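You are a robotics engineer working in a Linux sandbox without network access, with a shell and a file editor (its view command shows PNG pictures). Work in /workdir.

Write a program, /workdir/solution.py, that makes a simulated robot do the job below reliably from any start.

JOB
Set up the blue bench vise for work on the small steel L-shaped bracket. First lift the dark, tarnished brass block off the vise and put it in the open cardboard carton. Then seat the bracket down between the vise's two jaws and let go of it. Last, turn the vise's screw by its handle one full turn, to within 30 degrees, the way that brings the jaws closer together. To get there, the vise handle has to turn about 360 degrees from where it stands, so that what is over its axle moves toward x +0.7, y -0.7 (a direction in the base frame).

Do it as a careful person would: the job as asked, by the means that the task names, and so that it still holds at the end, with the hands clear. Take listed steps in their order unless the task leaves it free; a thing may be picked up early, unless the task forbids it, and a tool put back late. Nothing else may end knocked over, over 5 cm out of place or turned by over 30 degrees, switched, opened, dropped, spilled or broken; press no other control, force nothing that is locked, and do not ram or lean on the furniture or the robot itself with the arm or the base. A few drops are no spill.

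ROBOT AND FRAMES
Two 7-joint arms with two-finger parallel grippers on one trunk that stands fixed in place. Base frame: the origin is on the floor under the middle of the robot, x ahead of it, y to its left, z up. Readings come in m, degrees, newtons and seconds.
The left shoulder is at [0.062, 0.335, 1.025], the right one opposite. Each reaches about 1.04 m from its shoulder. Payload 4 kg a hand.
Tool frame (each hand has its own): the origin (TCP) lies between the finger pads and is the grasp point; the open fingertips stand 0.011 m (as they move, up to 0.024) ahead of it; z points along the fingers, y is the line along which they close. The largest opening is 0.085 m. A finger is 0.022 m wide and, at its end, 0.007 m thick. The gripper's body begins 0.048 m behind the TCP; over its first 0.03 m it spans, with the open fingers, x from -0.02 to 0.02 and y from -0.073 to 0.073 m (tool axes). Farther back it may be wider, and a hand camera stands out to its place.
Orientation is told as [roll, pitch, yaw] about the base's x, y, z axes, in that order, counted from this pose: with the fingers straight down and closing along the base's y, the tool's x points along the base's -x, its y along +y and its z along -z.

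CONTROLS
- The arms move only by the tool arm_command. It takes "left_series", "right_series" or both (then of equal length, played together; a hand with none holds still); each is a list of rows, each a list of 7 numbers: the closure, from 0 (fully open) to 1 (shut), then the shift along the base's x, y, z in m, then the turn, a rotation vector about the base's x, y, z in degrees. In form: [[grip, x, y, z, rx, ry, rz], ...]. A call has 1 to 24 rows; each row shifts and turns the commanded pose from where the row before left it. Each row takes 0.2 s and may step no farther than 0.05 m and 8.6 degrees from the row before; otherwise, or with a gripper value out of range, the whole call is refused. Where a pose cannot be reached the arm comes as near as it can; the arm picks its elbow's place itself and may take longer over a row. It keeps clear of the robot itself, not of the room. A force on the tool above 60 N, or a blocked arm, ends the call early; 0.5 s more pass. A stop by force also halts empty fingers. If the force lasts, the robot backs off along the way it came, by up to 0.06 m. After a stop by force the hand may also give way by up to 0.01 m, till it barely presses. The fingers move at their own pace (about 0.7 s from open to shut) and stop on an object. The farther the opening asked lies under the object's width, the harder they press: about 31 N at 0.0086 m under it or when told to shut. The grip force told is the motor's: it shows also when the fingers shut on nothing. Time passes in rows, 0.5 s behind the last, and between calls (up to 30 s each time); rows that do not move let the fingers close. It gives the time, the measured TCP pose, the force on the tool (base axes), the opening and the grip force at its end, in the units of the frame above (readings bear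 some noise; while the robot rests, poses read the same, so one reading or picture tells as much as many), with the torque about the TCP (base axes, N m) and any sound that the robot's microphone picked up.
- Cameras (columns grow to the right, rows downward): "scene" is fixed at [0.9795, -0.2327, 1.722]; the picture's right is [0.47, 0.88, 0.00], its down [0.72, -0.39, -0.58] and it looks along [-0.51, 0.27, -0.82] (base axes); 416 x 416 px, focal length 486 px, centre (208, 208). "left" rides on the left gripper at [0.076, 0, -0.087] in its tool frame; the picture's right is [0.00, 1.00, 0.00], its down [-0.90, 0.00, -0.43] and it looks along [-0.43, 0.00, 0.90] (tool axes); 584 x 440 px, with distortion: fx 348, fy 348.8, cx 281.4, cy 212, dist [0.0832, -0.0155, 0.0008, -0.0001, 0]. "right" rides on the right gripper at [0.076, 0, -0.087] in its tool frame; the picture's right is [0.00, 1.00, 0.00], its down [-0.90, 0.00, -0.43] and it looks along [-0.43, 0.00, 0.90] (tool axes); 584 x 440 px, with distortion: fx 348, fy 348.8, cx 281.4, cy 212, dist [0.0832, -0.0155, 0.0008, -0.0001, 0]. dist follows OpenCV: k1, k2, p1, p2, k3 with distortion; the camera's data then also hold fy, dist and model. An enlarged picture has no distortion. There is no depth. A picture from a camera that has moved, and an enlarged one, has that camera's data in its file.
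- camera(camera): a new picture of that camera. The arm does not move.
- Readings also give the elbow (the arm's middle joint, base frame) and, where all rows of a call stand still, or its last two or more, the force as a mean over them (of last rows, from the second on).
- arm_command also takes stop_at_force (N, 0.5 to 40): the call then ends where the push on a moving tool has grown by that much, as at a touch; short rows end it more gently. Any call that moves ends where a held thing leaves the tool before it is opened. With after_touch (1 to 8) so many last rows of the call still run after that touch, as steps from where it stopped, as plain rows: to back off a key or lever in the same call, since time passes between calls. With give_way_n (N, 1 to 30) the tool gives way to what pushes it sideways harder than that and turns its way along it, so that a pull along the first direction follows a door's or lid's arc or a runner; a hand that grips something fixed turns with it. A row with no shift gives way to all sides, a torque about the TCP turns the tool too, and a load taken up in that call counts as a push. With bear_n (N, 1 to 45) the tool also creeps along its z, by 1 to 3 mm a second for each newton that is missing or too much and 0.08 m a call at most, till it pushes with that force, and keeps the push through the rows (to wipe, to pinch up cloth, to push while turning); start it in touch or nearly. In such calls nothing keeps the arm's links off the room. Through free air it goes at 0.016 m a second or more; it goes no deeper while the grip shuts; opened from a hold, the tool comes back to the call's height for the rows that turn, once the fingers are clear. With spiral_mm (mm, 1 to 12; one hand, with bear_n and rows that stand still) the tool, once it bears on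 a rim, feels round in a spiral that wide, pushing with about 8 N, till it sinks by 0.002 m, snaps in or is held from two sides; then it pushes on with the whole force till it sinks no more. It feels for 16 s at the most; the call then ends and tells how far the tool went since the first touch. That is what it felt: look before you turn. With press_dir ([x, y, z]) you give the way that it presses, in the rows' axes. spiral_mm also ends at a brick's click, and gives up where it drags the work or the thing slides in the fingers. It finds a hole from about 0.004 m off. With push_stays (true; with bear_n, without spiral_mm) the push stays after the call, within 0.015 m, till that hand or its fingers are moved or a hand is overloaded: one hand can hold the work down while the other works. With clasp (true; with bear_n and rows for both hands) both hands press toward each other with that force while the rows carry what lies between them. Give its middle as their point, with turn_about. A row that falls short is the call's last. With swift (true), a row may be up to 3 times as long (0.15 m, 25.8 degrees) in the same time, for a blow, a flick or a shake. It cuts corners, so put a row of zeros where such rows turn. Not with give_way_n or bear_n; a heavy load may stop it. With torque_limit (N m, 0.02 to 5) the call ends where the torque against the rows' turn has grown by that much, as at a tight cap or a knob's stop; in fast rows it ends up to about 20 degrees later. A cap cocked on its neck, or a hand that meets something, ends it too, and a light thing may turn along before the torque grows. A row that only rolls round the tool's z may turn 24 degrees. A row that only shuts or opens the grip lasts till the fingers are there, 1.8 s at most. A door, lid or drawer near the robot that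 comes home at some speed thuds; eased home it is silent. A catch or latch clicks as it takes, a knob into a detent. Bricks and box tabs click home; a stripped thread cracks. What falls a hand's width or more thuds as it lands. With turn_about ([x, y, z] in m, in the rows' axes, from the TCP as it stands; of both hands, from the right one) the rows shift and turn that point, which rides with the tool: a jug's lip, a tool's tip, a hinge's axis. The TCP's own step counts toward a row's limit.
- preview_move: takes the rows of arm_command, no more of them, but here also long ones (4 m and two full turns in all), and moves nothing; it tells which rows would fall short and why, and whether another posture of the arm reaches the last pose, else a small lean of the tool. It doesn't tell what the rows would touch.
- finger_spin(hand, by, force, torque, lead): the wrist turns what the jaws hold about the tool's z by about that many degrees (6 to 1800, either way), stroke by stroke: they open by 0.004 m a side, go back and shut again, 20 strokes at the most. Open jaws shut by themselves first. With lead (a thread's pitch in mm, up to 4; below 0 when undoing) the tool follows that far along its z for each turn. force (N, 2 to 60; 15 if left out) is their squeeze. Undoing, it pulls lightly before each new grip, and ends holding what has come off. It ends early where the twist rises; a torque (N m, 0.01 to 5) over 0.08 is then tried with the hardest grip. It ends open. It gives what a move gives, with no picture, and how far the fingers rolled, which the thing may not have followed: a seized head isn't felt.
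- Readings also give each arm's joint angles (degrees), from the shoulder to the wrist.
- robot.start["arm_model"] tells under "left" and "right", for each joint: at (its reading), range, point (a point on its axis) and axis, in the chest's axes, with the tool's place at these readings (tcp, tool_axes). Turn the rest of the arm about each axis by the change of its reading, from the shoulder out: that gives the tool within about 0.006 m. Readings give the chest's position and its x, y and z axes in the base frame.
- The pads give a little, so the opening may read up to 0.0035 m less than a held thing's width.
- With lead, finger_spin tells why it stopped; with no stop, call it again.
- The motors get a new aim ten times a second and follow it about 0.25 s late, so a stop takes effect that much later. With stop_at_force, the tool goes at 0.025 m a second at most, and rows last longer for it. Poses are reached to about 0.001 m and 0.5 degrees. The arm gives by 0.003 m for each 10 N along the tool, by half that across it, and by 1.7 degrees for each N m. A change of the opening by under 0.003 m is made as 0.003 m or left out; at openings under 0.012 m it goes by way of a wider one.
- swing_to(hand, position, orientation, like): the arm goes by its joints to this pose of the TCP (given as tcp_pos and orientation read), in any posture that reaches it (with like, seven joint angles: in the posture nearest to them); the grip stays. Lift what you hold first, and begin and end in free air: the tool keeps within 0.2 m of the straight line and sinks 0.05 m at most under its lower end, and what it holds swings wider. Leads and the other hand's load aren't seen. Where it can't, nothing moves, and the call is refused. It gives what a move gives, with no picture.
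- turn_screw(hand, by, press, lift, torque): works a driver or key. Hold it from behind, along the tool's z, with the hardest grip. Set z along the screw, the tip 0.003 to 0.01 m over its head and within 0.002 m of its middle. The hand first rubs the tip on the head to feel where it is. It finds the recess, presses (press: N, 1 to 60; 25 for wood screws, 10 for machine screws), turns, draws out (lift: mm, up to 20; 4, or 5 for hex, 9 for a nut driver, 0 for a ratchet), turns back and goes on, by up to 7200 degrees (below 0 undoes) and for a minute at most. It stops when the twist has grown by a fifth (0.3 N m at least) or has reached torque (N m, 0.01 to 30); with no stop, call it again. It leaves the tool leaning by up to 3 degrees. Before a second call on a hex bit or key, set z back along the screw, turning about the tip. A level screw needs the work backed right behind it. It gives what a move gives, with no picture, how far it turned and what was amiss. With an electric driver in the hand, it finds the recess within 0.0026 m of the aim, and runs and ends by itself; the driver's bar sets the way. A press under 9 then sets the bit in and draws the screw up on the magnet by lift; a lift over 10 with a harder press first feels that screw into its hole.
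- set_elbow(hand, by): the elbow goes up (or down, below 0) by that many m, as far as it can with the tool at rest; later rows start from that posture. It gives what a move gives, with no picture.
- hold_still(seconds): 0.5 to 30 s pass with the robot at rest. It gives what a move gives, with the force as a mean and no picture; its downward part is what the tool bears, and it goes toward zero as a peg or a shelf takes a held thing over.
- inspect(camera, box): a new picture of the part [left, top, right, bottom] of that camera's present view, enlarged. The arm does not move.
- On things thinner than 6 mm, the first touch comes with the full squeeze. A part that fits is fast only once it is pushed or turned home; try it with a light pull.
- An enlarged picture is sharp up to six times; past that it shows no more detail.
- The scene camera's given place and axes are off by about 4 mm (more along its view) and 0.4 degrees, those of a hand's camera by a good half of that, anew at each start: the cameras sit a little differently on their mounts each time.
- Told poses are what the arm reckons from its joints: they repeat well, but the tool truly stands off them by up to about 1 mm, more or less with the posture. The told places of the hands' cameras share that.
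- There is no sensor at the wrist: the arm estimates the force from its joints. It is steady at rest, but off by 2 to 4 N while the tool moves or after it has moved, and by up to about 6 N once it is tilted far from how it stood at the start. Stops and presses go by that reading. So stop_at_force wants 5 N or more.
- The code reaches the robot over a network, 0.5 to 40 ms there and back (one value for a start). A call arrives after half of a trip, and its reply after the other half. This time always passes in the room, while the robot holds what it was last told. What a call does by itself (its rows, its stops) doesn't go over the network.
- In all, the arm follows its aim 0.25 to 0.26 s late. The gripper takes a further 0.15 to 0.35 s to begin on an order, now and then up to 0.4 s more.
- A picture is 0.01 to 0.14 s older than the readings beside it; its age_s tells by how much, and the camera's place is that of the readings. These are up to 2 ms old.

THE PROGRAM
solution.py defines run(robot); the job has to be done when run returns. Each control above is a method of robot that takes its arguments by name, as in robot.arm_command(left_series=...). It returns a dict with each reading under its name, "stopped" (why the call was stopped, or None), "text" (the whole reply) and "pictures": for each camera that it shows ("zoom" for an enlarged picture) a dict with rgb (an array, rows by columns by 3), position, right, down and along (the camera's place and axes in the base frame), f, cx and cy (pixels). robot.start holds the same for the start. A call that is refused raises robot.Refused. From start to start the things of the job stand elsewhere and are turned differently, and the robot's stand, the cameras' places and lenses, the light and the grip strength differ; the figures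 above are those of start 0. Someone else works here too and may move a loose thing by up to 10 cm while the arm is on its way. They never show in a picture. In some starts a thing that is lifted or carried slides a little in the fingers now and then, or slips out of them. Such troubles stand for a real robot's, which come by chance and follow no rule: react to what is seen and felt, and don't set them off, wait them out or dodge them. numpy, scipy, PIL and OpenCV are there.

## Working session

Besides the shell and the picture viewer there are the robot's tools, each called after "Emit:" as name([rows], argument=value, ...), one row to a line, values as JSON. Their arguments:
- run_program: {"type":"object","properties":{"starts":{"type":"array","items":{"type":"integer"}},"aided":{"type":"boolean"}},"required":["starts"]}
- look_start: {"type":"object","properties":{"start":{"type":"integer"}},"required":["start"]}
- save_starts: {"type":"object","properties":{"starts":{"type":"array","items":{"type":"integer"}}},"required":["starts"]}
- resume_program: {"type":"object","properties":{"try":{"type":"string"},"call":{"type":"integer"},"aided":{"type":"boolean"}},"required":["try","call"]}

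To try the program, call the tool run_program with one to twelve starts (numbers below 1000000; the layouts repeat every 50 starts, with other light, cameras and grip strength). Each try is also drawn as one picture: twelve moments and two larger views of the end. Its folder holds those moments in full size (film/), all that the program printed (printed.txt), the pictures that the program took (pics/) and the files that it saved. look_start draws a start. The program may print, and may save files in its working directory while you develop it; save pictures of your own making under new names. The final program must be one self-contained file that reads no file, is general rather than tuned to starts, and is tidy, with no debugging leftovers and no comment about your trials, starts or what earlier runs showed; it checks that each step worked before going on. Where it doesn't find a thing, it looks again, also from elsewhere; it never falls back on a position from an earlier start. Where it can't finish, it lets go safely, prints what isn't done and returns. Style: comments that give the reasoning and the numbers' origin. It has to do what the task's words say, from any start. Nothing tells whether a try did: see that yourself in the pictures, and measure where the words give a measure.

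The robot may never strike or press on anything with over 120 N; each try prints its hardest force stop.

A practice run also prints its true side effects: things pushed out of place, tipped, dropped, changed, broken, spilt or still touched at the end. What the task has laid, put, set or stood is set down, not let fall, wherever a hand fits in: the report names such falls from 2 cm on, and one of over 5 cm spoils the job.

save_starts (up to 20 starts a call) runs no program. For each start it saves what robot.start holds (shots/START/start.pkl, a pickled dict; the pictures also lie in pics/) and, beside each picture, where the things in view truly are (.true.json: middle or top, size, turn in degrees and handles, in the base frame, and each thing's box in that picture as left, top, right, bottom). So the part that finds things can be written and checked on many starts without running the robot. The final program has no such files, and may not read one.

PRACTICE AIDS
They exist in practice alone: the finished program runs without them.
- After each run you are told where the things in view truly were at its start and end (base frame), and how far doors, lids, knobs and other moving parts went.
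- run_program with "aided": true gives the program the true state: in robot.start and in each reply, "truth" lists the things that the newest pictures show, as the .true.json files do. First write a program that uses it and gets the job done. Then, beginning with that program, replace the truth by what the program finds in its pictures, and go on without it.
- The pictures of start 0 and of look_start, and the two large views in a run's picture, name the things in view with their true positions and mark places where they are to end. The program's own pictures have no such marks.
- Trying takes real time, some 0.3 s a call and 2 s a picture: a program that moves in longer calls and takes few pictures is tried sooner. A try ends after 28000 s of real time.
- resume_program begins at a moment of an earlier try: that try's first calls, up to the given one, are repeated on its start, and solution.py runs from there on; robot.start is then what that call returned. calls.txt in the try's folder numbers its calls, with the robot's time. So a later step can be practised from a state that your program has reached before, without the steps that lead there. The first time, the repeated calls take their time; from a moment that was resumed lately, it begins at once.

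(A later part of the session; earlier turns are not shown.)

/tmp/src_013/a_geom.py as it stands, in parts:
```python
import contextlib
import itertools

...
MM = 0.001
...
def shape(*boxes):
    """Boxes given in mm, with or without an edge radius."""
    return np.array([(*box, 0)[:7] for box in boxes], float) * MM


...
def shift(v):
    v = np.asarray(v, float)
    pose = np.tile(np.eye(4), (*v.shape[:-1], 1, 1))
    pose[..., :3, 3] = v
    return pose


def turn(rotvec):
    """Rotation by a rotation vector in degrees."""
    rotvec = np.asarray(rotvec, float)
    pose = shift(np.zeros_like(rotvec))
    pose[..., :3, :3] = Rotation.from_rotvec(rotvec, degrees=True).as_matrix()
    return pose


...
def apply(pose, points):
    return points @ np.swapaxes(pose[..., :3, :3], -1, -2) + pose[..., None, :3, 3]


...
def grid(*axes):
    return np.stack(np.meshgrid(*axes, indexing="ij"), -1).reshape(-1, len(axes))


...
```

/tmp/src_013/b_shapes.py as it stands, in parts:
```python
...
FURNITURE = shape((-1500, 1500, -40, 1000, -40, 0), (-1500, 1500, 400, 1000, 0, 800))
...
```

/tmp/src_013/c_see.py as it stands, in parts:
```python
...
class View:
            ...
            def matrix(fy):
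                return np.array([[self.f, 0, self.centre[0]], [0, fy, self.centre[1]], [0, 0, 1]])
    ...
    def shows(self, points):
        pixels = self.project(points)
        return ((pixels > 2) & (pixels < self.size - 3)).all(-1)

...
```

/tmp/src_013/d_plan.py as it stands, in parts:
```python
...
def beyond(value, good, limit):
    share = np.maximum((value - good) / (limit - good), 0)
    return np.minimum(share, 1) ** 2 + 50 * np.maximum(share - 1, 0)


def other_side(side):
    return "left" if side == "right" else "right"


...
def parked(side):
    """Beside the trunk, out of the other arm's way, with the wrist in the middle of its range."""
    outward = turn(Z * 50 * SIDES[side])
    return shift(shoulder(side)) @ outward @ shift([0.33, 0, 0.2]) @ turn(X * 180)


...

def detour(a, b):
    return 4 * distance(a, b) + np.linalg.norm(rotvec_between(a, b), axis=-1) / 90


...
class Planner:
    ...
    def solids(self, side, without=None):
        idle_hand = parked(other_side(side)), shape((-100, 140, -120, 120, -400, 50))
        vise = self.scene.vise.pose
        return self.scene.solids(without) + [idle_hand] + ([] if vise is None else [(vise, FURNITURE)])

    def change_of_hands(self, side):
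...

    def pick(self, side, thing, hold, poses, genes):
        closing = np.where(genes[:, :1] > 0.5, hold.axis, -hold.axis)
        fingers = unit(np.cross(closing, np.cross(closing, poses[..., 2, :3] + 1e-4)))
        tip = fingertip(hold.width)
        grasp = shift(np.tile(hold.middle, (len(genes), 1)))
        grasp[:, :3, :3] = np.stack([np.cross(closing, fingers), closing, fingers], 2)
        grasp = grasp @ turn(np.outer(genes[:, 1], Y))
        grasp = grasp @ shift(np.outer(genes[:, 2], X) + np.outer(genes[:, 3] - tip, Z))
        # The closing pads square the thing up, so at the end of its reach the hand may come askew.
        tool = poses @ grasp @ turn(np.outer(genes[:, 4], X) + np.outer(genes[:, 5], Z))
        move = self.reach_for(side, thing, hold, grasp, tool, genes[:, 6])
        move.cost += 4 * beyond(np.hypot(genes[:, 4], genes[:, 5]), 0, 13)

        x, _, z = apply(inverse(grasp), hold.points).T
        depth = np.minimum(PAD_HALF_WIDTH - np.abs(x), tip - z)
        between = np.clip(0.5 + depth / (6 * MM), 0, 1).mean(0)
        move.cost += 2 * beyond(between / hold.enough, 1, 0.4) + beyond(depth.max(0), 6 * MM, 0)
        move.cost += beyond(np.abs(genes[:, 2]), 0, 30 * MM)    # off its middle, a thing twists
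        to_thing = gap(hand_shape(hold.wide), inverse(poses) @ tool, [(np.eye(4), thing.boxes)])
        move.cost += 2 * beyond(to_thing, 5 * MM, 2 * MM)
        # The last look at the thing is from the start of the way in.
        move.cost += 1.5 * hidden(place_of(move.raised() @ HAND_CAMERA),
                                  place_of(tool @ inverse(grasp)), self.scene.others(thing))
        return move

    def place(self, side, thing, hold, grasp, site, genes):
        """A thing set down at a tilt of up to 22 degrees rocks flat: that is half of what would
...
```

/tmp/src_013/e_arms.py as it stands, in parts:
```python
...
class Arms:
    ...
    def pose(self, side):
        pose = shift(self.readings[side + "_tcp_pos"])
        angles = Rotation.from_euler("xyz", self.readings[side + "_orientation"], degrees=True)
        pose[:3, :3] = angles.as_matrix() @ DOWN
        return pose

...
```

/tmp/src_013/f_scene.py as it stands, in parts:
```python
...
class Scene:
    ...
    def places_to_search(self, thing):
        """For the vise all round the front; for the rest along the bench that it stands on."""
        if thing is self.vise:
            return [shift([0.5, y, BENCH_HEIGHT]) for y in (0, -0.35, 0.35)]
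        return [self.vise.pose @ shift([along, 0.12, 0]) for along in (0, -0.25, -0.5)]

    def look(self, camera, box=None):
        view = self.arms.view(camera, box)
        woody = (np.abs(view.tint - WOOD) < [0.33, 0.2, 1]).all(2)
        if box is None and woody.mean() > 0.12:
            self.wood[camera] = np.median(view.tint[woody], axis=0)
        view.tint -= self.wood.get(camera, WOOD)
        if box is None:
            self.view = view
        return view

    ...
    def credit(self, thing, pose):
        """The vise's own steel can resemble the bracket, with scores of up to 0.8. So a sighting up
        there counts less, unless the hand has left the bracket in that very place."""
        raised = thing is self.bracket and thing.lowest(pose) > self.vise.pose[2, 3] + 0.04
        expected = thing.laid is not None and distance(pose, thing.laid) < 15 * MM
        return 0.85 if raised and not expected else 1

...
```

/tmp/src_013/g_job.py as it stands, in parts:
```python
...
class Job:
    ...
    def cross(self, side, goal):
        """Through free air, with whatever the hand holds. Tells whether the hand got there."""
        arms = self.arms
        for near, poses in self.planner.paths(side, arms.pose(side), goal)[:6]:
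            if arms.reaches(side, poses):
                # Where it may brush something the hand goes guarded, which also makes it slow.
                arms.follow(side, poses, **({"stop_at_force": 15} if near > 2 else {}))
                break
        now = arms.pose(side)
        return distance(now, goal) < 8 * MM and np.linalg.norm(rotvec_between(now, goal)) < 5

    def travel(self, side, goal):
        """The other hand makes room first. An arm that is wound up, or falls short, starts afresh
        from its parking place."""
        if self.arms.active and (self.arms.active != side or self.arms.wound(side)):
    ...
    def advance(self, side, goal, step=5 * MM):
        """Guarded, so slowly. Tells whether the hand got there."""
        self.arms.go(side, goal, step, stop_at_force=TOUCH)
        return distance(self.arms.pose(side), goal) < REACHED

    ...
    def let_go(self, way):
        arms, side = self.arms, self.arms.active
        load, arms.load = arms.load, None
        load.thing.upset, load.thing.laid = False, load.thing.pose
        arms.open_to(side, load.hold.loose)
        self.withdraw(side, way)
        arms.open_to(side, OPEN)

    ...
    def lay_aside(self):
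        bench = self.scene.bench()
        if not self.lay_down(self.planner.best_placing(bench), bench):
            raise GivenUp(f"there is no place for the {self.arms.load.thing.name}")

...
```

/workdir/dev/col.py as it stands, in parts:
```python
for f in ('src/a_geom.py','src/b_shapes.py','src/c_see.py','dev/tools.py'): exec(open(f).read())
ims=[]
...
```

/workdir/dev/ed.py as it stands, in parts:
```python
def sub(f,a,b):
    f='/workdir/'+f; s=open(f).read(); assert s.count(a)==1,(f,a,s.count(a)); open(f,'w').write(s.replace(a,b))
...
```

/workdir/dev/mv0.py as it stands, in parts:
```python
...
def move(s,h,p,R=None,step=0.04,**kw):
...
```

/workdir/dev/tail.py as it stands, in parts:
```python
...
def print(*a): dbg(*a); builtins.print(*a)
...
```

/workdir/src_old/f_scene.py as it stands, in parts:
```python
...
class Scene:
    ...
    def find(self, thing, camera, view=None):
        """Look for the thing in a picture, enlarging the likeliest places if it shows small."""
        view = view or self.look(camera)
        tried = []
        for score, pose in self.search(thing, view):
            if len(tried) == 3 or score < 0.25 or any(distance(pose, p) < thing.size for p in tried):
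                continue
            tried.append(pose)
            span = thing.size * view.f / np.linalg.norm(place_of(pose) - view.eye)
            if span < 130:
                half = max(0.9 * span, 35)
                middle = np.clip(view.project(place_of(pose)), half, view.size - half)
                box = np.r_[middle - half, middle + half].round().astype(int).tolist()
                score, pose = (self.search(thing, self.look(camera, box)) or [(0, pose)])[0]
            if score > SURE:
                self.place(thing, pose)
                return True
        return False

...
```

```bash
cd /workdir; for s in 77 69 63; do echo "=== $s"; grep -v "^   #" runs/013_start$s/debug.txt | cut -c1-170; done
```

```text
=== 77
  search vise in #1 scene 2.6s 0.53 err [-4.1  4.7 -4.1] [ 0.   0.  -0.3] tiltNone up [0. 0. 1.]
  search vise in #2 scene zoom 1.6s 0.59 err [-4.3  5.  -3.8] [0.  0.  0.1] tiltNone up [0. 0. 1.]
  search carton in #3 scene 3.8s 0.61 err [-2.7  6.4 -3.8] [ 0.   0.  -0.1] tilt0 up [0. 0. 1.]
  search carton in #4 scene zoom 2.0s 0.62 err [-4.6  5.6 -3.8] [ 0.   0.  -0.1] tilt0 up [0. 0. 1.]
  search vise in #17 right 1.5s 0.63 err [ 0.4  0.3 -0.8] [0.  0.  0.2] tiltNone up [0. 0. 1.]
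  search block in #18 right 1.0s 0.94 err [ 1.  -0.  -0.8] [0.  0.  0.3] tilt0 up [0. 0. 1.]
  search bracket in #19 right 3.3s 0.51 err [-0.6  0.  -0.8] [0.  0.  8.4] tilt0 up [0. 0. 1.]
  search bracket in #20 right zoom 1.4s 0.97 err [ 0.   0.2 -0.8] [0.  0.  0.1] tilt0 up [0. 0. 1.]
  search carton in #23 right 3.4s 0.71 err [-0.2 -0.5 -0.8] [ 0.   0.  -0.1] tilt0 up [0. 0. 1.]
  search block in #26 right 1.4s 0.85 err [ 1.   0.1 -0.8] [0.  0.  0.1] tilt0 up [0. 0. 1.]
  search block in #27 right zoom 1.5s 0.96 err [ 1.1  0.3 -0.8] [ 0.   0.  -0.1] tilt0 up [0. 0. 1.]
  plan 6s [] r w28 c0.3 lean27@88 tilt1 deep19 | r w28 c2.5 lean22@38 tilt7 deep19 |
  search block in #30 right 1.3s 0.90 err [ 0.9 -0.2 -0.8] [0.  0.  0.2] tilt0 up [0. 0. 1.]
  advance short 1.4
  picked w28.0
  search carton in #38 right 3.0s 0.59 err [ 0.4 -0.6 -0.8] [0.  0.  0.1] tilt0 up [0. 0. 1.]
  confirm carton True 0.72 err [ 0.6 -0.5 -0.8] [ 0.   0.  -0.1] tilt0 up [0. 0. 1.]
  in hand block err [-0.6  0.3 -1.3] [ 6.7  3.4 -1. ] tilt8 up [-0.1 -0.1  1. ]
  placing 1s r w28 c2.5 lean22@38 tilt7 deep19 detour 0.02
  advance short 0.9
  advance short 14.6
  search block in #45 right 1.4s 0.87 err [ 0.   0.  -4.8] [0.  0.  0.8] tilt0 up [0. 0. 1.]
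  search block in #46 right zoom 1.3s 0.95 err [ 1.2 -0.5 -1.8] [0.  0.  0.6] tilt0 up [0. 0. 1.]
  search carton in #45 right 3.1s 0.63 err [ 1.5 -0.7 -0.8] [0.  0.  0.4] tilt0 up [0. 0. 1.]
  confirm carton True 0.62 err [ 1.3 -0.5 -0.8] [ 0.   0.  -0.1] tilt0 up [0. 0. 1.]
  search bracket in #49 right 5.3s 0.67 err [ 0.7 -0.6 -0.8] [0. 0. 3.] tilt0 up [0. 0. 1.]
  search bracket in #50 right zoom 1.5s 0.97 err [ 0.9 -0.2 -0.8] [0.  0.  0.1] tilt0 up [0. 0. 1.]
  plan 7s [] r w14 c2.0 lean46@61 tilt3 deep9 | r w14 c3.4 lean26@91 tilt20 deep9 |
  plan 8s [] r w2 c0.5 lean22@143 tilt1 deep11 | r w2 c0.6 lean20@88 tilt2 deep11 |
  plan 8s [] l w14 c0.2 lean33@54 tilt0 deep13 | l w14 c0.2 lean31@-10 tilt2 deep13 |
  search bracket in #57 left 3.1s 0.88 err [-1.3  1.2 -0.8] [0.  0.  0.3] tilt0 up [0. 0. 1.]
  search bracket in #58 left zoom 1.4s 0.17 err [-6.7 50.  -0.8] [  -0.   -0. -108.] tilt0 up [0. 0. 1.]
  search bracket in #59 left zoom 1.4s 0.25 err [-71.2 124.4  -0.8] [ 55.7 -71.3  18.8] tilt0 up [0. 0. 1.]
  search bracket in #60 left zoom 1.5s 0.29 err [ 62.9 227.9  -6.3] [-73.7 -52.3  14.7] tilt0 up [1. 0. 0.]
  search bracket in #61 left zoom 1.5s 0.30 err [ 97.8 205.8  -0.8] [ -9.7 -93.4 -49.7] tilt0 up [0. 0. 1.]
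  !!MISSED bracket left #61
Trying again: the bracket does not lie as it seemed to.
  search bracket in #62 left 3.1s 0.32 err [-74.4 120.2  -0.8] [ 0.   0.  22.4] tilt0 up [0. 0. 1.]
  search bracket in #63 left zoom 1.9s 0.26 err [-60.2 137.   -6.3] [-71.3 -55.8  18.9] tilt0 up [1. 0. 0.]
  search bracket in #63 left zoom LEAN 13.2s nothing
  search bracket in #64 left zoom 1.7s 0.28 err [ 97.6 208.7  -0.8] [ -9.6 -93.4 -49.6] tilt0 up [0. 0. 1.]
  search bracket in #64 left zoom LEAN 13.5s nothing
  search bracket in #65 left zoom 1.8s 0.31 err [ 85.2 221.9  -0.8] [  0.    0.  108.6] tilt0 up [0. 0. 1.]
  search bracket in #65 left zoom LEAN 17.5s nothing
  !!MISSED bracket left #65
  search bracket in #68 left 4.6s 0.81 err [-0.6  0.2 -0.8] [ 0.   0.  -0.6] tilt0 up [0. 0. 1.]
  search bracket in #69 left zoom 1.4s 0.96 err [-0.6  0.4 -0.8] [ 0.   0.  -0.2] tilt0 up [0. 0. 1.]
  plan 8s [] r w14 c2.9 lean33@68 tilt4 deep10 | r w14 c2.1 lean22@79 tilt12 deep10 |
  search bracket in #76 right 2.7s 0.78 err [ 0.7 -0.7 -0.8] [ 0.   0.  -0.3] tilt0 up [0. 0. 1.]
  search bracket in #77 right zoom 1.3s 0.98 err [ 0.9 -0.4 -0.8] [0.  0.  0.2] tilt0 up [0. 0. 1.]
  advance short 1.0
  picked w14.0
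  search vise in #85 right 2.2s 0.75 err [ 1.1  0.6 -1.1] [ 0.  0. -0.] tiltNone up [0. 0. 1.]
  confirm vise True 0.77 err [ 1.3  0.5 -0.8] [0.  0.  0.2] tiltNone up [0. 0. 1.]
  in hand bracket err [0.3 0.8 2.9] [-10.8   5.3  -0.7] tilt14 up [ 0.1 -0.2  1. ]
  placing 1s r w14 c2.1 lean22@78 tilt12 deep10 detour 0.00
  advance short 0.9
  advance short 15.5
  search bracket in #92 right 3.1s 0.85 err [ 1.2  0.1 -0.8] [ 0.   0.  -1.4] tilt0 up [0. 0. 1.]
  search bracket in #93 right zoom 1.7s 0.97 err [ 1.   0.  -0.8] [ 0.   0.  -0.1] tilt0 up [0. 0. 1.]
  search vise in #92 right 2.1s 0.80 err [1.1 0.2 0.2] [0. 0. 0.] tiltNone up [0. 0. 1.]
  confirm vise True 0.78 err [ 1.1 -0.  -0.8] [0.  0.  0.2] tiltNone up [0. 0. 1.]
  crank 0.71 0s lean 38 at 0.6 true 0.0
  cranking left c36.9 z [ 4.9  6.4 -5.9]
  cranking right c6.6 z [ 0.   5.7 -8.2]
  advance short 0.8
  crank 0.75 0s lean 38 at 357.2 true 357.0
Done: the block is in the carton, the bracket in the vise, and the screw turned.
END real 1262s cpu 172s calls 116 pictures 36 robot 353.5s elbow 1.17 force 16
=== 69
  search vise in #1 scene 3.2s 0.53 at [805.8 -82.  883.6] up [0. 0. 1.]
  search vise in #2 scene zoom 1.4s 0.62 at [806.  -82.4 883.8] up [0. 0. 1.]
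  search carton in #3 scene 3.7s 0.64 err [ 4.1 -7.9 -6.2] [ 0.   0.  -0.4] tilt0 up [0. 0. 1.]
  search carton in #4 scene zoom 1.8s 0.63 err [ 4.  -7.3 -6.2] [ 0.   0.  -0.9] tilt0 up [0. 0. 1.]
  search vise in #17 right 2.3s 0.66 at [802.5 -75.9 888.6] up [0. 0. 1.]
  search block in #18 right 1.4s 0.95 err [-0.2 -1.5 -1.4] [0.  0.  0.2] tilt0 up [0. 0. 1.]
  search bracket in #19 right 3.8s 0.57 err [ -58.5 -171.     7.1] [-49.  -76.1 -18.5] tilt0 up [1. 0. 0.]
  search bracket in #20 right zoom 0.3s nothing
  search bracket in #21 right zoom 1.5s 0.21 err [ -18.8 -265.7  103.1] [101.1  21.2 -86.8] tilt0 up [1. 0. 0.]
  search bracket in #22 right zoom 1.9s 0.46 err [ -88.1 -205.8   97.5] [-136.6  -22.7   29.1] tilt0 up [ 0.  -0.7 -0.7]
  search bracket in #23 right zoom 1.8s 0.45 err [ -75.4 -232.8   64.1] [101.1  21.1 -86.9] tilt0 up [1. 0. 0.]
  !!MISSED bracket right #23
  search carton in #26 right 2.9s 0.73 err [-1.1 -1.8 -1.4] [0. 0. 0.] tilt0 up [0. 0. 1.]
  search bracket in #27 right 2.2s 0.24 err [ -62.  -154.2    7.1] [ 52.6  74.  -22.5] tilt0 up [1. 0. 0.]
  search bracket in #28 right zoom 0.3s nothing
  search bracket in #29 right zoom 1.5s 0.28 err [-171.   -99.5  -12.5] [-119.1   64.1   -7.1] tilt0 up [ 0.  -0.7 -0.7]
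  !!MISSED bracket right #29
  search block in #32 right 1.3s 0.90 err [-0.4 -1.7 -1.4] [0.  0.  0.3] tilt0 up [0. 0. 1.]
  search block in #33 right zoom 1.5s 0.92 err [-0.3 -1.8 -1.4] [0.  0.  0.3] tilt0 up [0. 0. 1.]
  plan 5s [] r w28 c0.7 lean31@88 tilt1 deep9 | r w28 c2.1 lean15@103 tilt15 deep9 |
  search block in #36 right 1.4s 0.95 err [ 0.1 -1.4 -1.4] [0.  0.  0.5] tilt0 up [0. 0. 1.]
  advance short 1.2
  picked w27.9
  search carton in #44 right 3.2s 0.62 err [ 0.3 -1.  -1.4] [ 0.   0.  -0.1] tilt0 up [0. 0. 1.]
  confirm carton True 0.70 err [ 0.3 -1.2 -1.4] [0. 0. 0.] tilt0 up [0. 0. 1.]
  in hand block err [-0.9 -1.1 -1.3] [-12.8   8.2   0.1] tilt15 up [-0.  -0.3  1. ]
  placing 1s r w28 c2.1 lean15@103 tilt15 deep9 detour 0.01
  advance short 0.5
  advance short 15.6
  search block in #51 right 1.3s 0.85 err [-0.1 -1.9 -5.4] [ 0.   0.  -0.1] tilt0 up [0. 0. 1.]
  search block in #52 right zoom 1.3s 0.95 err [ 0.2 -2.6 -5.4] [0.  0.  0.4] tilt0 up [0. 0. 1.]
  search carton in #51 right 2.7s 0.66 err [-0.9 -1.4 -1.4] [ 0.   0.  -0.3] tilt0 up [0. 0. 1.]
  confirm carton True 0.64 err [-0.9 -1.1 -1.4] [0. 0. 0.] tilt0 up [0. 0. 1.]
  search bracket in #56 scene 7.1s 0.50 err [ -74.7 -255.5   69.6] [ 74.8 -51.3 -21.1] tilt0 up [0. 0. 1.]
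  search bracket in #57 scene zoom 1.3s 0.51 err [ -73.9 -256.    69.6] [ 75.8 -49.6 -19.2] tilt0 up [0. 0. 1.]
  search bracket in #58 scene zoom 1.3s 0.89 err [  2.5 -12.   -1.4] [ 0.  0. -0.] tilt0 up [0. 0. 1.]
  search bracket in #62 left 4.0s 0.83 err [ 0.1  1.6 -1.4] [0. 0. 1.] tilt0 up [0. 0. 1.]
  search bracket in #63 left zoom 1.4s 0.96 err [ 0.4  1.9 -1.4] [0.  0.  0.2] tilt0 up [0. 0. 1.]
  plan 7s [] l w2 c0.5 lean27@25 tilt1 deep13 | l w2 c4.6 lean35@27 tilt22 deep13 |
  plan 7s [] r w2 c1.1 lean32@29 tilt0 deep10 | r w2 c1.1 lean28@72 tilt9 deep10 |
  plan 9s [] l w2 c0.1 lean26@25 tilt0 deep14 | l w2 c0.2 lean26@61 tilt0 deep14 |
  search bracket in #66 left 3.4s 0.86 err [ 1.3  1.9 -1.4] [ 0.   0.  -0.4] tilt0 up [0. 0. 1.]
  search bracket in #67 left zoom 1.8s 0.98 err [ 1.5  2.  -1.4] [ 0.   0.  -0.3] tilt0 up [0. 0. 1.]
Trying again: the bracket does not lie as it seemed to.
  search bracket in #68 left 3.1s 0.89 err [ 1.3  1.8 -1.4] [ 0.   0.  -0.4] tilt0 up [0. 0. 1.]
  search bracket in #69 left zoom 1.8s 0.98 err [ 1.5  2.  -1.4] [ 0.   0.  -0.3] tilt0 up [0. 0. 1.]
  plan 8s [] r w2 c2.3 lean49@44 tilt2 deep9 | r w2 c2.5 lean31@81 tilt19 deep9 |
  search bracket in #76 right 3.1s 0.78 err [-0.1 -0.6 -1.4] [0.  0.  0.4] tilt0 up [0. 0. 1.]
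  search bracket in #77 right zoom 1.4s 0.95 err [ 0.  -0.4 -1.4] [0.  0.  0.2] tilt0 up [0. 0. 1.]
  advance short 0.6
  picked w2.1
  search vise in #85 right 2.1s 0.61 err [ 0.1 -1.6 -1. ] [0.  0.  0.4] tiltNone up [0. 0. 1.]
  confirm vise True 0.76 err [ 0.  -1.1 -1.4] [0.  0.  0.1] tiltNone up [0. 0. 1.]
  in hand bracket err [-0.   1.1  4.3] [-15.6  10.9   0.4] tilt18 up [-0.3 -0.1  0.9]
  placing 1s r w2 c2.5 lean31@81 tilt19 deep9 detour 0.01
  advance short 1.1
  advance short 17.4
  search bracket in #92 right 3.1s 0.84 err [-0.3 -1.5 -1.4] [0.  0.  0.4] tilt0 up [0. 0. 1.]
  search bracket in #93 right zoom 2.1s 0.97 err [ 0.  -1.2 -1.4] [0.  0.  0.4] tilt0 up [0. 0. 1.]
  search vise in #92 right 2.3s 0.70 err [-0.2 -1.7 -0.3] [ 0.   0.  -0.2] tiltNone up [0. 0. 1.]
  confirm vise True 0.68 err [-0.5 -1.9 -1.4] [0.  0.  0.1] tiltNone up [0. 0. 1.]
  crank 0.75 0s lean 37 at -0.3 true 0.0
  cranking left c27.7 z [ 4.9  6.4 -5.9]
  cranking right c6.3 z [ 0.   5.7 -8.2]
  advance short 1.1
  crank 0.76 0s lean 38 at 358.1 true 358.0
Done: the block is in the carton, the bracket in the vise, and the screw turned.
END real 1127s cpu 132s calls 116 pictures 38 robot 308.4s elbow 1.17 force 14
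=== 63
  search vise in #1 scene 1.6s 0.47 err [ 12.9 -19.8  -8.4] [ 0.   0.  -0.7] tiltNone up [0. 0. 1.]
  search vise in #2 scene zoom 1.7s 0.66 err [ 13.3 -21.6  -8. ] [0.  0.  0.3] tiltNone up [0. 0. 1.]
  search carton in #3 scene 3.5s 0.63 err [  7.6 -15.7  -8. ] [ 0.   0.  -0.4] tilt0 up [0. 0. 1.]
  search carton in #4 scene zoom 1.5s 0.64 err [  7.5 -14.6  -8. ] [0.  0.  0.2] tilt0 up [0. 0. 1.]
  search vise in #17 right 2.4s 0.64 err [-1.6 -1.2 -0.9] [ 0.  0. -0.] tiltNone up [0. 0. 1.]
  search block in #18 right 1.5s 0.86 err [-1.9 -0.8 -0.9] [0.  0.  0.2] tilt0 up [0. 0. 1.]
  search bracket in #19 right 3.8s 0.51 err [  27.9 -300.9   70.1] [-47.7 -77.  -20. ] tilt0 up [0. 0. 1.]
  search bracket in #20 right zoom 2.0s 0.50 err [  27.7 -300.5   70.1] [-47.8 -77.  -20.1] tilt0 up [0. 0. 1.]
  search bracket in #21 right zoom 1.9s 0.50 err [  27.7 -300.5   70.1] [-48.3 -76.7 -20.6] tilt0 up [0. 0. 1.]
  search bracket in #22 right zoom 1.1s 0.13 err [  25.4 -228.4    2. ] [ 73.8 113.9 -13.5] tilt0 up [ 0.  -0.7 -0.7]
  !!MISSED bracket right #22
  search carton in #25 right 2.8s 0.80 err [-1.8 -0.9 -0.9] [ 0.   0.  -0.5] tilt0 up [0. 0. 1.]
  search bracket in #26 right 2.2s 0.26 err [-254.     7.2   -6.4] [ 82.5 -36.2  -7.3] tilt0 up [1. 0. 0.]
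  search bracket in #27 right zoom 1.7s 0.28 err [-275.2   21.1  -12. ] [ 79.1 110.6 -16.1] tilt0 up [ 0.  -0.7 -0.7]
  !!MISSED bracket right #27
  search block in #30 right 1.2s 0.85 err [-1.2 -1.2 -0.9] [0.  0.  0.1] tilt0 up [0. 0. 1.]
  search block in #31 right zoom 1.2s 0.95 err [-1.3 -1.4 -0.9] [ 0.   0.  -0.1] tilt0 up [0. 0. 1.]
  plan 5s [] r w28 c0.7 lean30@88 tilt1 deep24 | r w28 c1.8 lean24@106 tilt6 deep24 |
  search block in #34 right 1.3s 0.91 err [-1.4 -1.2 -0.9] [ 0.   0.  -0.1] tilt0 up [0. 0. 1.]
  advance short 1.0
  picked w28.0
  search carton in #43 right 3.6s 0.55 err [-0.9  0.2 -0.9] [ 0.   0.  -0.6] tilt0 up [0. 0. 1.]
  confirm carton True 0.67 err [-3.   1.1 -0.9] [ 0.   0.  -0.5] tilt0 up [0. 0. 1.]
  in hand block err [-0.3 -1.  -1.3] [-5.2  3.   0.3] tilt6 up [ 0.  -0.1  1. ]
  placing 1s r w28 c1.8 lean24@106 tilt6 deep24 detour 0.01
  advance short 2.0
  advance short 15.7
  search block in #50 right 1.2s 0.83 err [-2.  -1.6 -4.9] [ 0.   0.  -0.6] tilt0 up [0. 0. 1.]
  search block in #51 right zoom 1.3s 0.91 err [-0.9 -2.2 -4.9] [ 0.   0.  -0.6] tilt0 up [0. 0. 1.]
  search carton in #50 right 2.8s 0.68 err [-2.9 -0.5 -0.9] [ 0.   0.  -0.6] tilt0 up [0. 0. 1.]
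  confirm carton True 0.67 err [-3.  -0.7 -0.9] [ 0.   0.  -0.5] tilt0 up [0. 0. 1.]
  search bracket in #55 scene 7.9s 0.52 err [  57.4 -203.5   13.1] [ 18.1 -91.7  46.9] tilt0 up [0. 0. 1.]
  search bracket in #56 scene zoom 7.7s 0.46 err [ 167.7 -229.9    2. ] [ 64.3 119.1  -9.1] tilt0 up [ 0.  -0.7 -0.7]
  search bracket in #57 scene zoom 6.1s 0.46 err [ 166.6 -228.8    2. ] [ 64.3 119.1  -9.1] tilt0 up [ 0.  -0.7 -0.7]
  search bracket in #58 scene zoom 6.9s 0.41 err [ 85.8 -12.9  -0.9] [  0.    0.  -26.4] tilt0 up [0. 0. 1.]
  search bracket in #59 scene zoom 6.5s 0.46 err [ 167.3 -229.3    2. ] [ 64.3 119.1  -9.1] tilt0 up [ 0.  -0.7 -0.7]
  !!MISSED bracket scene #59
  search bracket in #63 left 4.1s 0.40 err [72.9 15.8 -6.4] [-91.9 -13.8  42.9] tilt0 up [1. 0. 0.]
  search bracket in #64 left zoom 1.6s 0.54 err [66.5 16.6 -0.9] [  0.    0.  -34.9] tilt0 up [0. 0. 1.]
  search bracket in #65 left zoom 1.7s 0.14 err [  12.9 -244.3  -12. ] [-25.2 135.9  28.2] tilt0 up [ 0.  -0.7 -0.7]
  search bracket in #66 left zoom 1.4s 0.40 err [  89.9 -168.1   13.1] [  0.    0.  -26.6] tilt0 up [0. 0. 1.]
  search bracket in #67 left zoom 1.8s 0.46 err [83.5 17.4 -0.9] [-59.3 -70.  -33.3] tilt0 up [0. 0. 1.]
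  not found bracket left #67
  search bracket in #70 left 5.0s 0.78 err [ 0.9 -0.7 -0.9] [0.  0.  0.5] tilt0 up [0. 0. 1.]
  search bracket in #71 left zoom 1.2s 0.98 err [ 0.7 -0.3 -0.9] [ 0.   0.  -0.1] tilt0 up [0. 0. 1.]
  plan 5s [] r w2 c1.3 lean39@114 tilt1 deep10 | r w2 c1.4 lean29@90 tilt10 deep10 |
  search bracket in #78 right 4.0s 0.91 err [-1.  -1.1 -0.9] [ 0.   0.  -0.5] tilt0 up [0. 0. 1.]
  search bracket in #79 right zoom 1.5s 0.97 err [-1.  -1.  -0.9] [ 0.   0.  -0.2] tilt0 up [0. 0. 1.]
  advance short 1.4
  picked w1.9
  search vise in #87 right 2.2s 0.61 err [-1.3 -1.  -1.2] [ 0.   0.  -0.2] tiltNone up [0. 0. 1.]
  confirm vise True 0.75 err [-1.3 -1.2 -0.9] [ 0.  0. -0.] tiltNone up [0. 0. 1.]
  in hand bracket err [-0.7 -1.3  1. ] [-6.9  6.9  0.2] tilt10 up [0.2 0.  1. ]
  placing 1s r w2 c1.4 lean29@90 tilt10 deep10 detour 0.01
  advance short 0.5
  advance short 16.1
  search bracket in #94 right 3.4s 0.89 err [-1.  -0.4 -0.9] [0.  0.  0.7] tilt0 up [0. 0. 1.]
  search bracket in #95 right zoom 2.0s 0.98 err [-0.8 -0.3 -0.9] [0.  0.  0.7] tilt0 up [0. 0. 1.]
  search vise in #94 right 2.3s 0.78 err [-1.3 -1.2 -0.5] [ 0.   0.  -0.3] tiltNone up [0. 0. 1.]
  confirm vise True 0.77 err [-1.3 -1.4 -0.9] [ 0.  0. -0.] tiltNone up [0. 0. 1.]
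  crank 0.80 0s lean 37 at 0.1 true 0.0
  cranking left c27.7 z [ 4.9  6.4 -5.9]
  cranking right c6.5 z [ 0.   5.7 -8.2]
  advance short 1.3
  crank 0.76 0s lean 37 at 354.6 true 354.4
Done: the block is in the carton, the bracket in the vise, and the screw turned.
END real 1143s cpu 132s calls 119 pictures 39 robot 314.3s elbow 1.22 force 15
```

```bash
cd /workdir; awk 'length>100 {print FILENAME":"FNR": "length": "$0}' src/*.py; python - <<'EOF'
import re,glob,ast,collections
s=''.join(open(f).read() for f in sorted(glob.glob('src/*.py')))
t=ast.parse(s)
names=collections.Counter(re.findall(r'[A-Za-z_]\w*',s))
defs=set()
for n in ast.walk(t):
    if isinstance(n,(ast.FunctionDef,ast.ClassDef)): defs.add(n.name)
    if isinstance(n,ast.Name) and isinstance(n.ctx,ast.Store): defs.add(n.id)
    if isinstance(n,ast.Attribute) and isinstance(n.ctx,ast.Store): defs.add(n.attr)
print([d for d in defs if names[d]<2])
# attributes stored but never loaded
st={n.attr for n in ast.walk(t) if isinstance(n,ast.Attribute) and isinstance(n.ctx,ast.Store)}
ld={n.attr for n in ast.walk(t) if isinstance(n,ast.Attribute) and isinstance(n.ctx,ast.Load)}
print('attr unused',st-ld)
for f in ast.walk(t):
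    if isinstance(f,ast.FunctionDef):
        used={n.id for n in ast.walk(f) if isinstance(n,ast.Name) and isinstance(n.ctx,ast.Load)}
        loc={n.id for n in ast.walk(f) if isinstance(n,ast.Name) and isinstance(n.ctx,ast.Store)}|{a.arg for a in f.args.args}
        u=loc-used-{'_','self'}
        if u: print(f.name,u)
EOF
```

```text
src/c_see.py:53: 102:             maps = cv2.initUndistortRectifyMap(matrix(picture["fy"]), np.array(picture["dist"]), None,
src/c_see.py:183: 101:                      ((-10.3, 42.5, -27.4), (-10.3, 42.5, 7)), ((-7, 42.5, 10), (9, 42.5, 10))]) * MM
src/d_plan.py:135: 103:         return self.scene.solids(without) + [idle_hand] + ([] if vise is None else [(vise, FURNITURE)])
src/d_plan.py:201: 101:         move.cost += thing.rest_costs[rest] + 0.5 * beyond(np.abs(genes[:, :2]), 0, site.room).sum(1)
src/f_scene.py:169: 104:             return apply(frame, grid(np.arange(x0, x1, thing.step), np.arange(y0, y1, thing.step), [z]))
src/f_scene.py:197: 101:         """Edges where the outline is, the thing's colour within it, and nothing foreign round it."""
src/f_scene.py:214: 102:         """Rough poses, best first: these ways of lying, on the spots that have the thing's colour."""
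src/f_scene.py:275: 102:             view = self.look(camera, np.r_[middle - half, middle + half].round().astype(int).tolist())
src/g_job.py:88: 101:                 yield from ((pose, 0.35, direction) for pose in last + scene.places_to_search(thing))
src/g_job.py:244: 101:         """From above, a level crank looks the same as one 15 degrees off; so look from the front."""
[]
attr unused set()
```

```bash
cd /workdir; cat > /tmp/e3.py <<'EOF'
exec(open('dev/ed.py').read())
f='src/a_geom.py'
sub(f,'''import contextlib
''','''"""Set up the bench vise: the block into the carton, the bracket between the jaws, one turn in.

Each thing is modelled as a few boxes and found by matching the model's edges and colour with the
cameras' pictures. Grasps, placings, viewpoints and paths are searched for among these models. Every
step is followed by a look, and whatever went wrong is done again from what that look shows.
"""
import contextlib
''')
f='src/c_see.py'
sub(f,'''            maps = cv2.initUndistortRectifyMap(matrix(picture["fy"]), np.array(picture["dist"]), None,
                                               matrix(self.f), self.rgb.shape[1::-1], cv2.CV_32FC1)
''','''            maps = cv2.initUndistortRectifyMap(
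                matrix(picture["fy"]), np.array(picture["dist"]), None, matrix(self.f),
                self.rgb.shape[1::-1], cv2.CV_32FC1)
''')
sub(f,'''((-7, 42.5, 10), (9, 42.5, 10))]) * MM
    ends = np.vstack([ends, ends * [1, -1, 1]])
''','''((-7, 42.5, 10), (9, 42.5, 10))])
    ends = np.vstack([ends, ends * [1, -1, 1]]) * MM
''')
f='src/d_plan.py'
sub(f,'''        idle_hand = parked(other_side(side)), shape((-100, 140, -120, 120, -400, 50))
        vise = self.scene.vise.pose
        return self.scene.solids(without) + [idle_hand] + ([] if vise is None else [(vise, FURNITURE)])
''','''        """All that this hand has to keep clear of."""
        idle_hand = parked(other_side(side)), shape((-100, 140, -120, 120, -400, 50))
        vise = self.scene.vise.pose
        furniture = [] if vise is None else [(vise, FURNITURE)]
        return self.scene.solids(without) + [idle_hand] + furniture
''')
sub(f,'''        move.cost += thing.rest_costs[rest] + 0.5 * beyond(np.abs(genes[:, :2]), 0, site.room).sum(1)
        move.cost += 2 * beyond(np.linalg.norm(tilt, axis=1), 0, 22)
''','''        move.cost += 0.5 * beyond(np.abs(genes[:, :2]), 0, site.room).sum(1)
        move.cost += thing.rest_costs[rest] + 2 * beyond(np.linalg.norm(tilt, axis=1), 0, 22)
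''')
sub(f,'''def detour(a, b):
''','''def detour(a, b):
    """How much two poses differ; 0.25 m count as much as a quarter turn."""
''')
sub(f,'''    def pick(self, side, thing, hold, poses, genes):
''','''    def pick(self, side, thing, hold, poses, genes):
        """The grasps that these genes stand for. A good one has much of the thing between the
        pads, and clears it on the way in."""
''')
f='src/f_scene.py'
sub(f,'''            return apply(frame, grid(np.arange(x0, x1, thing.step), np.arange(y0, y1, thing.step), [z]))
''','''            xs, ys = np.arange(x0, x1, thing.step), np.arange(y0, y1, thing.step)
            return apply(frame, grid(xs, ys, [z]))
''')
sub(f,'''"""Edges where the outline is, the thing's colour within it, and nothing foreign round it."""''',
 '''"""From 0 to 1: edges on the outline, the thing's colour within, nothing foreign around."""''')
sub(f,'''"""Rough poses, best first: these ways of lying, on the spots that have the thing's colour."""''',
 '''"""Rough poses, best first: these ways of lying, on spots that have the thing's colour."""''')
sub(f,'''            view = self.look(camera, np.r_[middle - half, middle + half].round().astype(int).tolist())
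''','''            box = np.r_[middle - half, middle + half].round().astype(int)
            view = self.look(camera, box.tolist())
''')
sub(f,'''        """The vise's own steel can resemble the bracket, with scores of up to 0.8. So a sighting up
        there counts less, unless the hand has left the bracket in that very place."""''',
'''        """The vise's own steel resembles the bracket. So a sighting up there counts less, unless
        the hand has left the bracket in that very place."""''')
sub(f,'''    def look(self, camera, box=None):
''','''    def look(self, camera, box=None):
        """A new picture, with tints relative to the bench's where enough of the bench shows."""
''')
f='src/g_job.py'
sub(f,'''                yield from ((pose, 0.35, direction) for pose in last + scene.places_to_search(thing))
''','''                for pose in last + scene.places_to_search(thing):
                    yield pose, 0.35, direction
''')
sub(f,'''"""From above, a level crank looks the same as one 15 degrees off; so look from the front."""''',
 '''"""From above, a level crank looks like one 15 degrees off; so look from the front."""''')
sub(f,'''        arms = self.arms
        with contextlib.suppress(Failed, GivenUp):
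            if arms.load:
                self.lay_aside()
        with contextlib.suppress(Failed):
            if arms.load:
                self.advance(arms.active, shift(-0.3 * Z) @ arms.pose(arms.active))
                self.let_go(0.06 * Z)
        with contextlib.suppress(Failed):
            if arms.active:
''','''        arms = self.arms
        regardless = contextlib.suppress(Failed, GivenUp, arms.robot.Refused)
        with regardless:
            if arms.load:
                self.lay_aside()
        with regardless:
            if arms.load:    # there is no place for it: straight down until it touches
                self.advance(arms.active, shift(-0.3 * Z) @ arms.pose(arms.active))
                self.let_go(0.06 * Z)
        with regardless:
            if arms.active:
''')
EOF
python /tmp/e3.py; awk 'length>100 {print FILENAME":"FNR": "length": "$0}' src/*.py; dev/build.sh; cp -r src /tmp/src_014
```

```text
1692 solution.py
```

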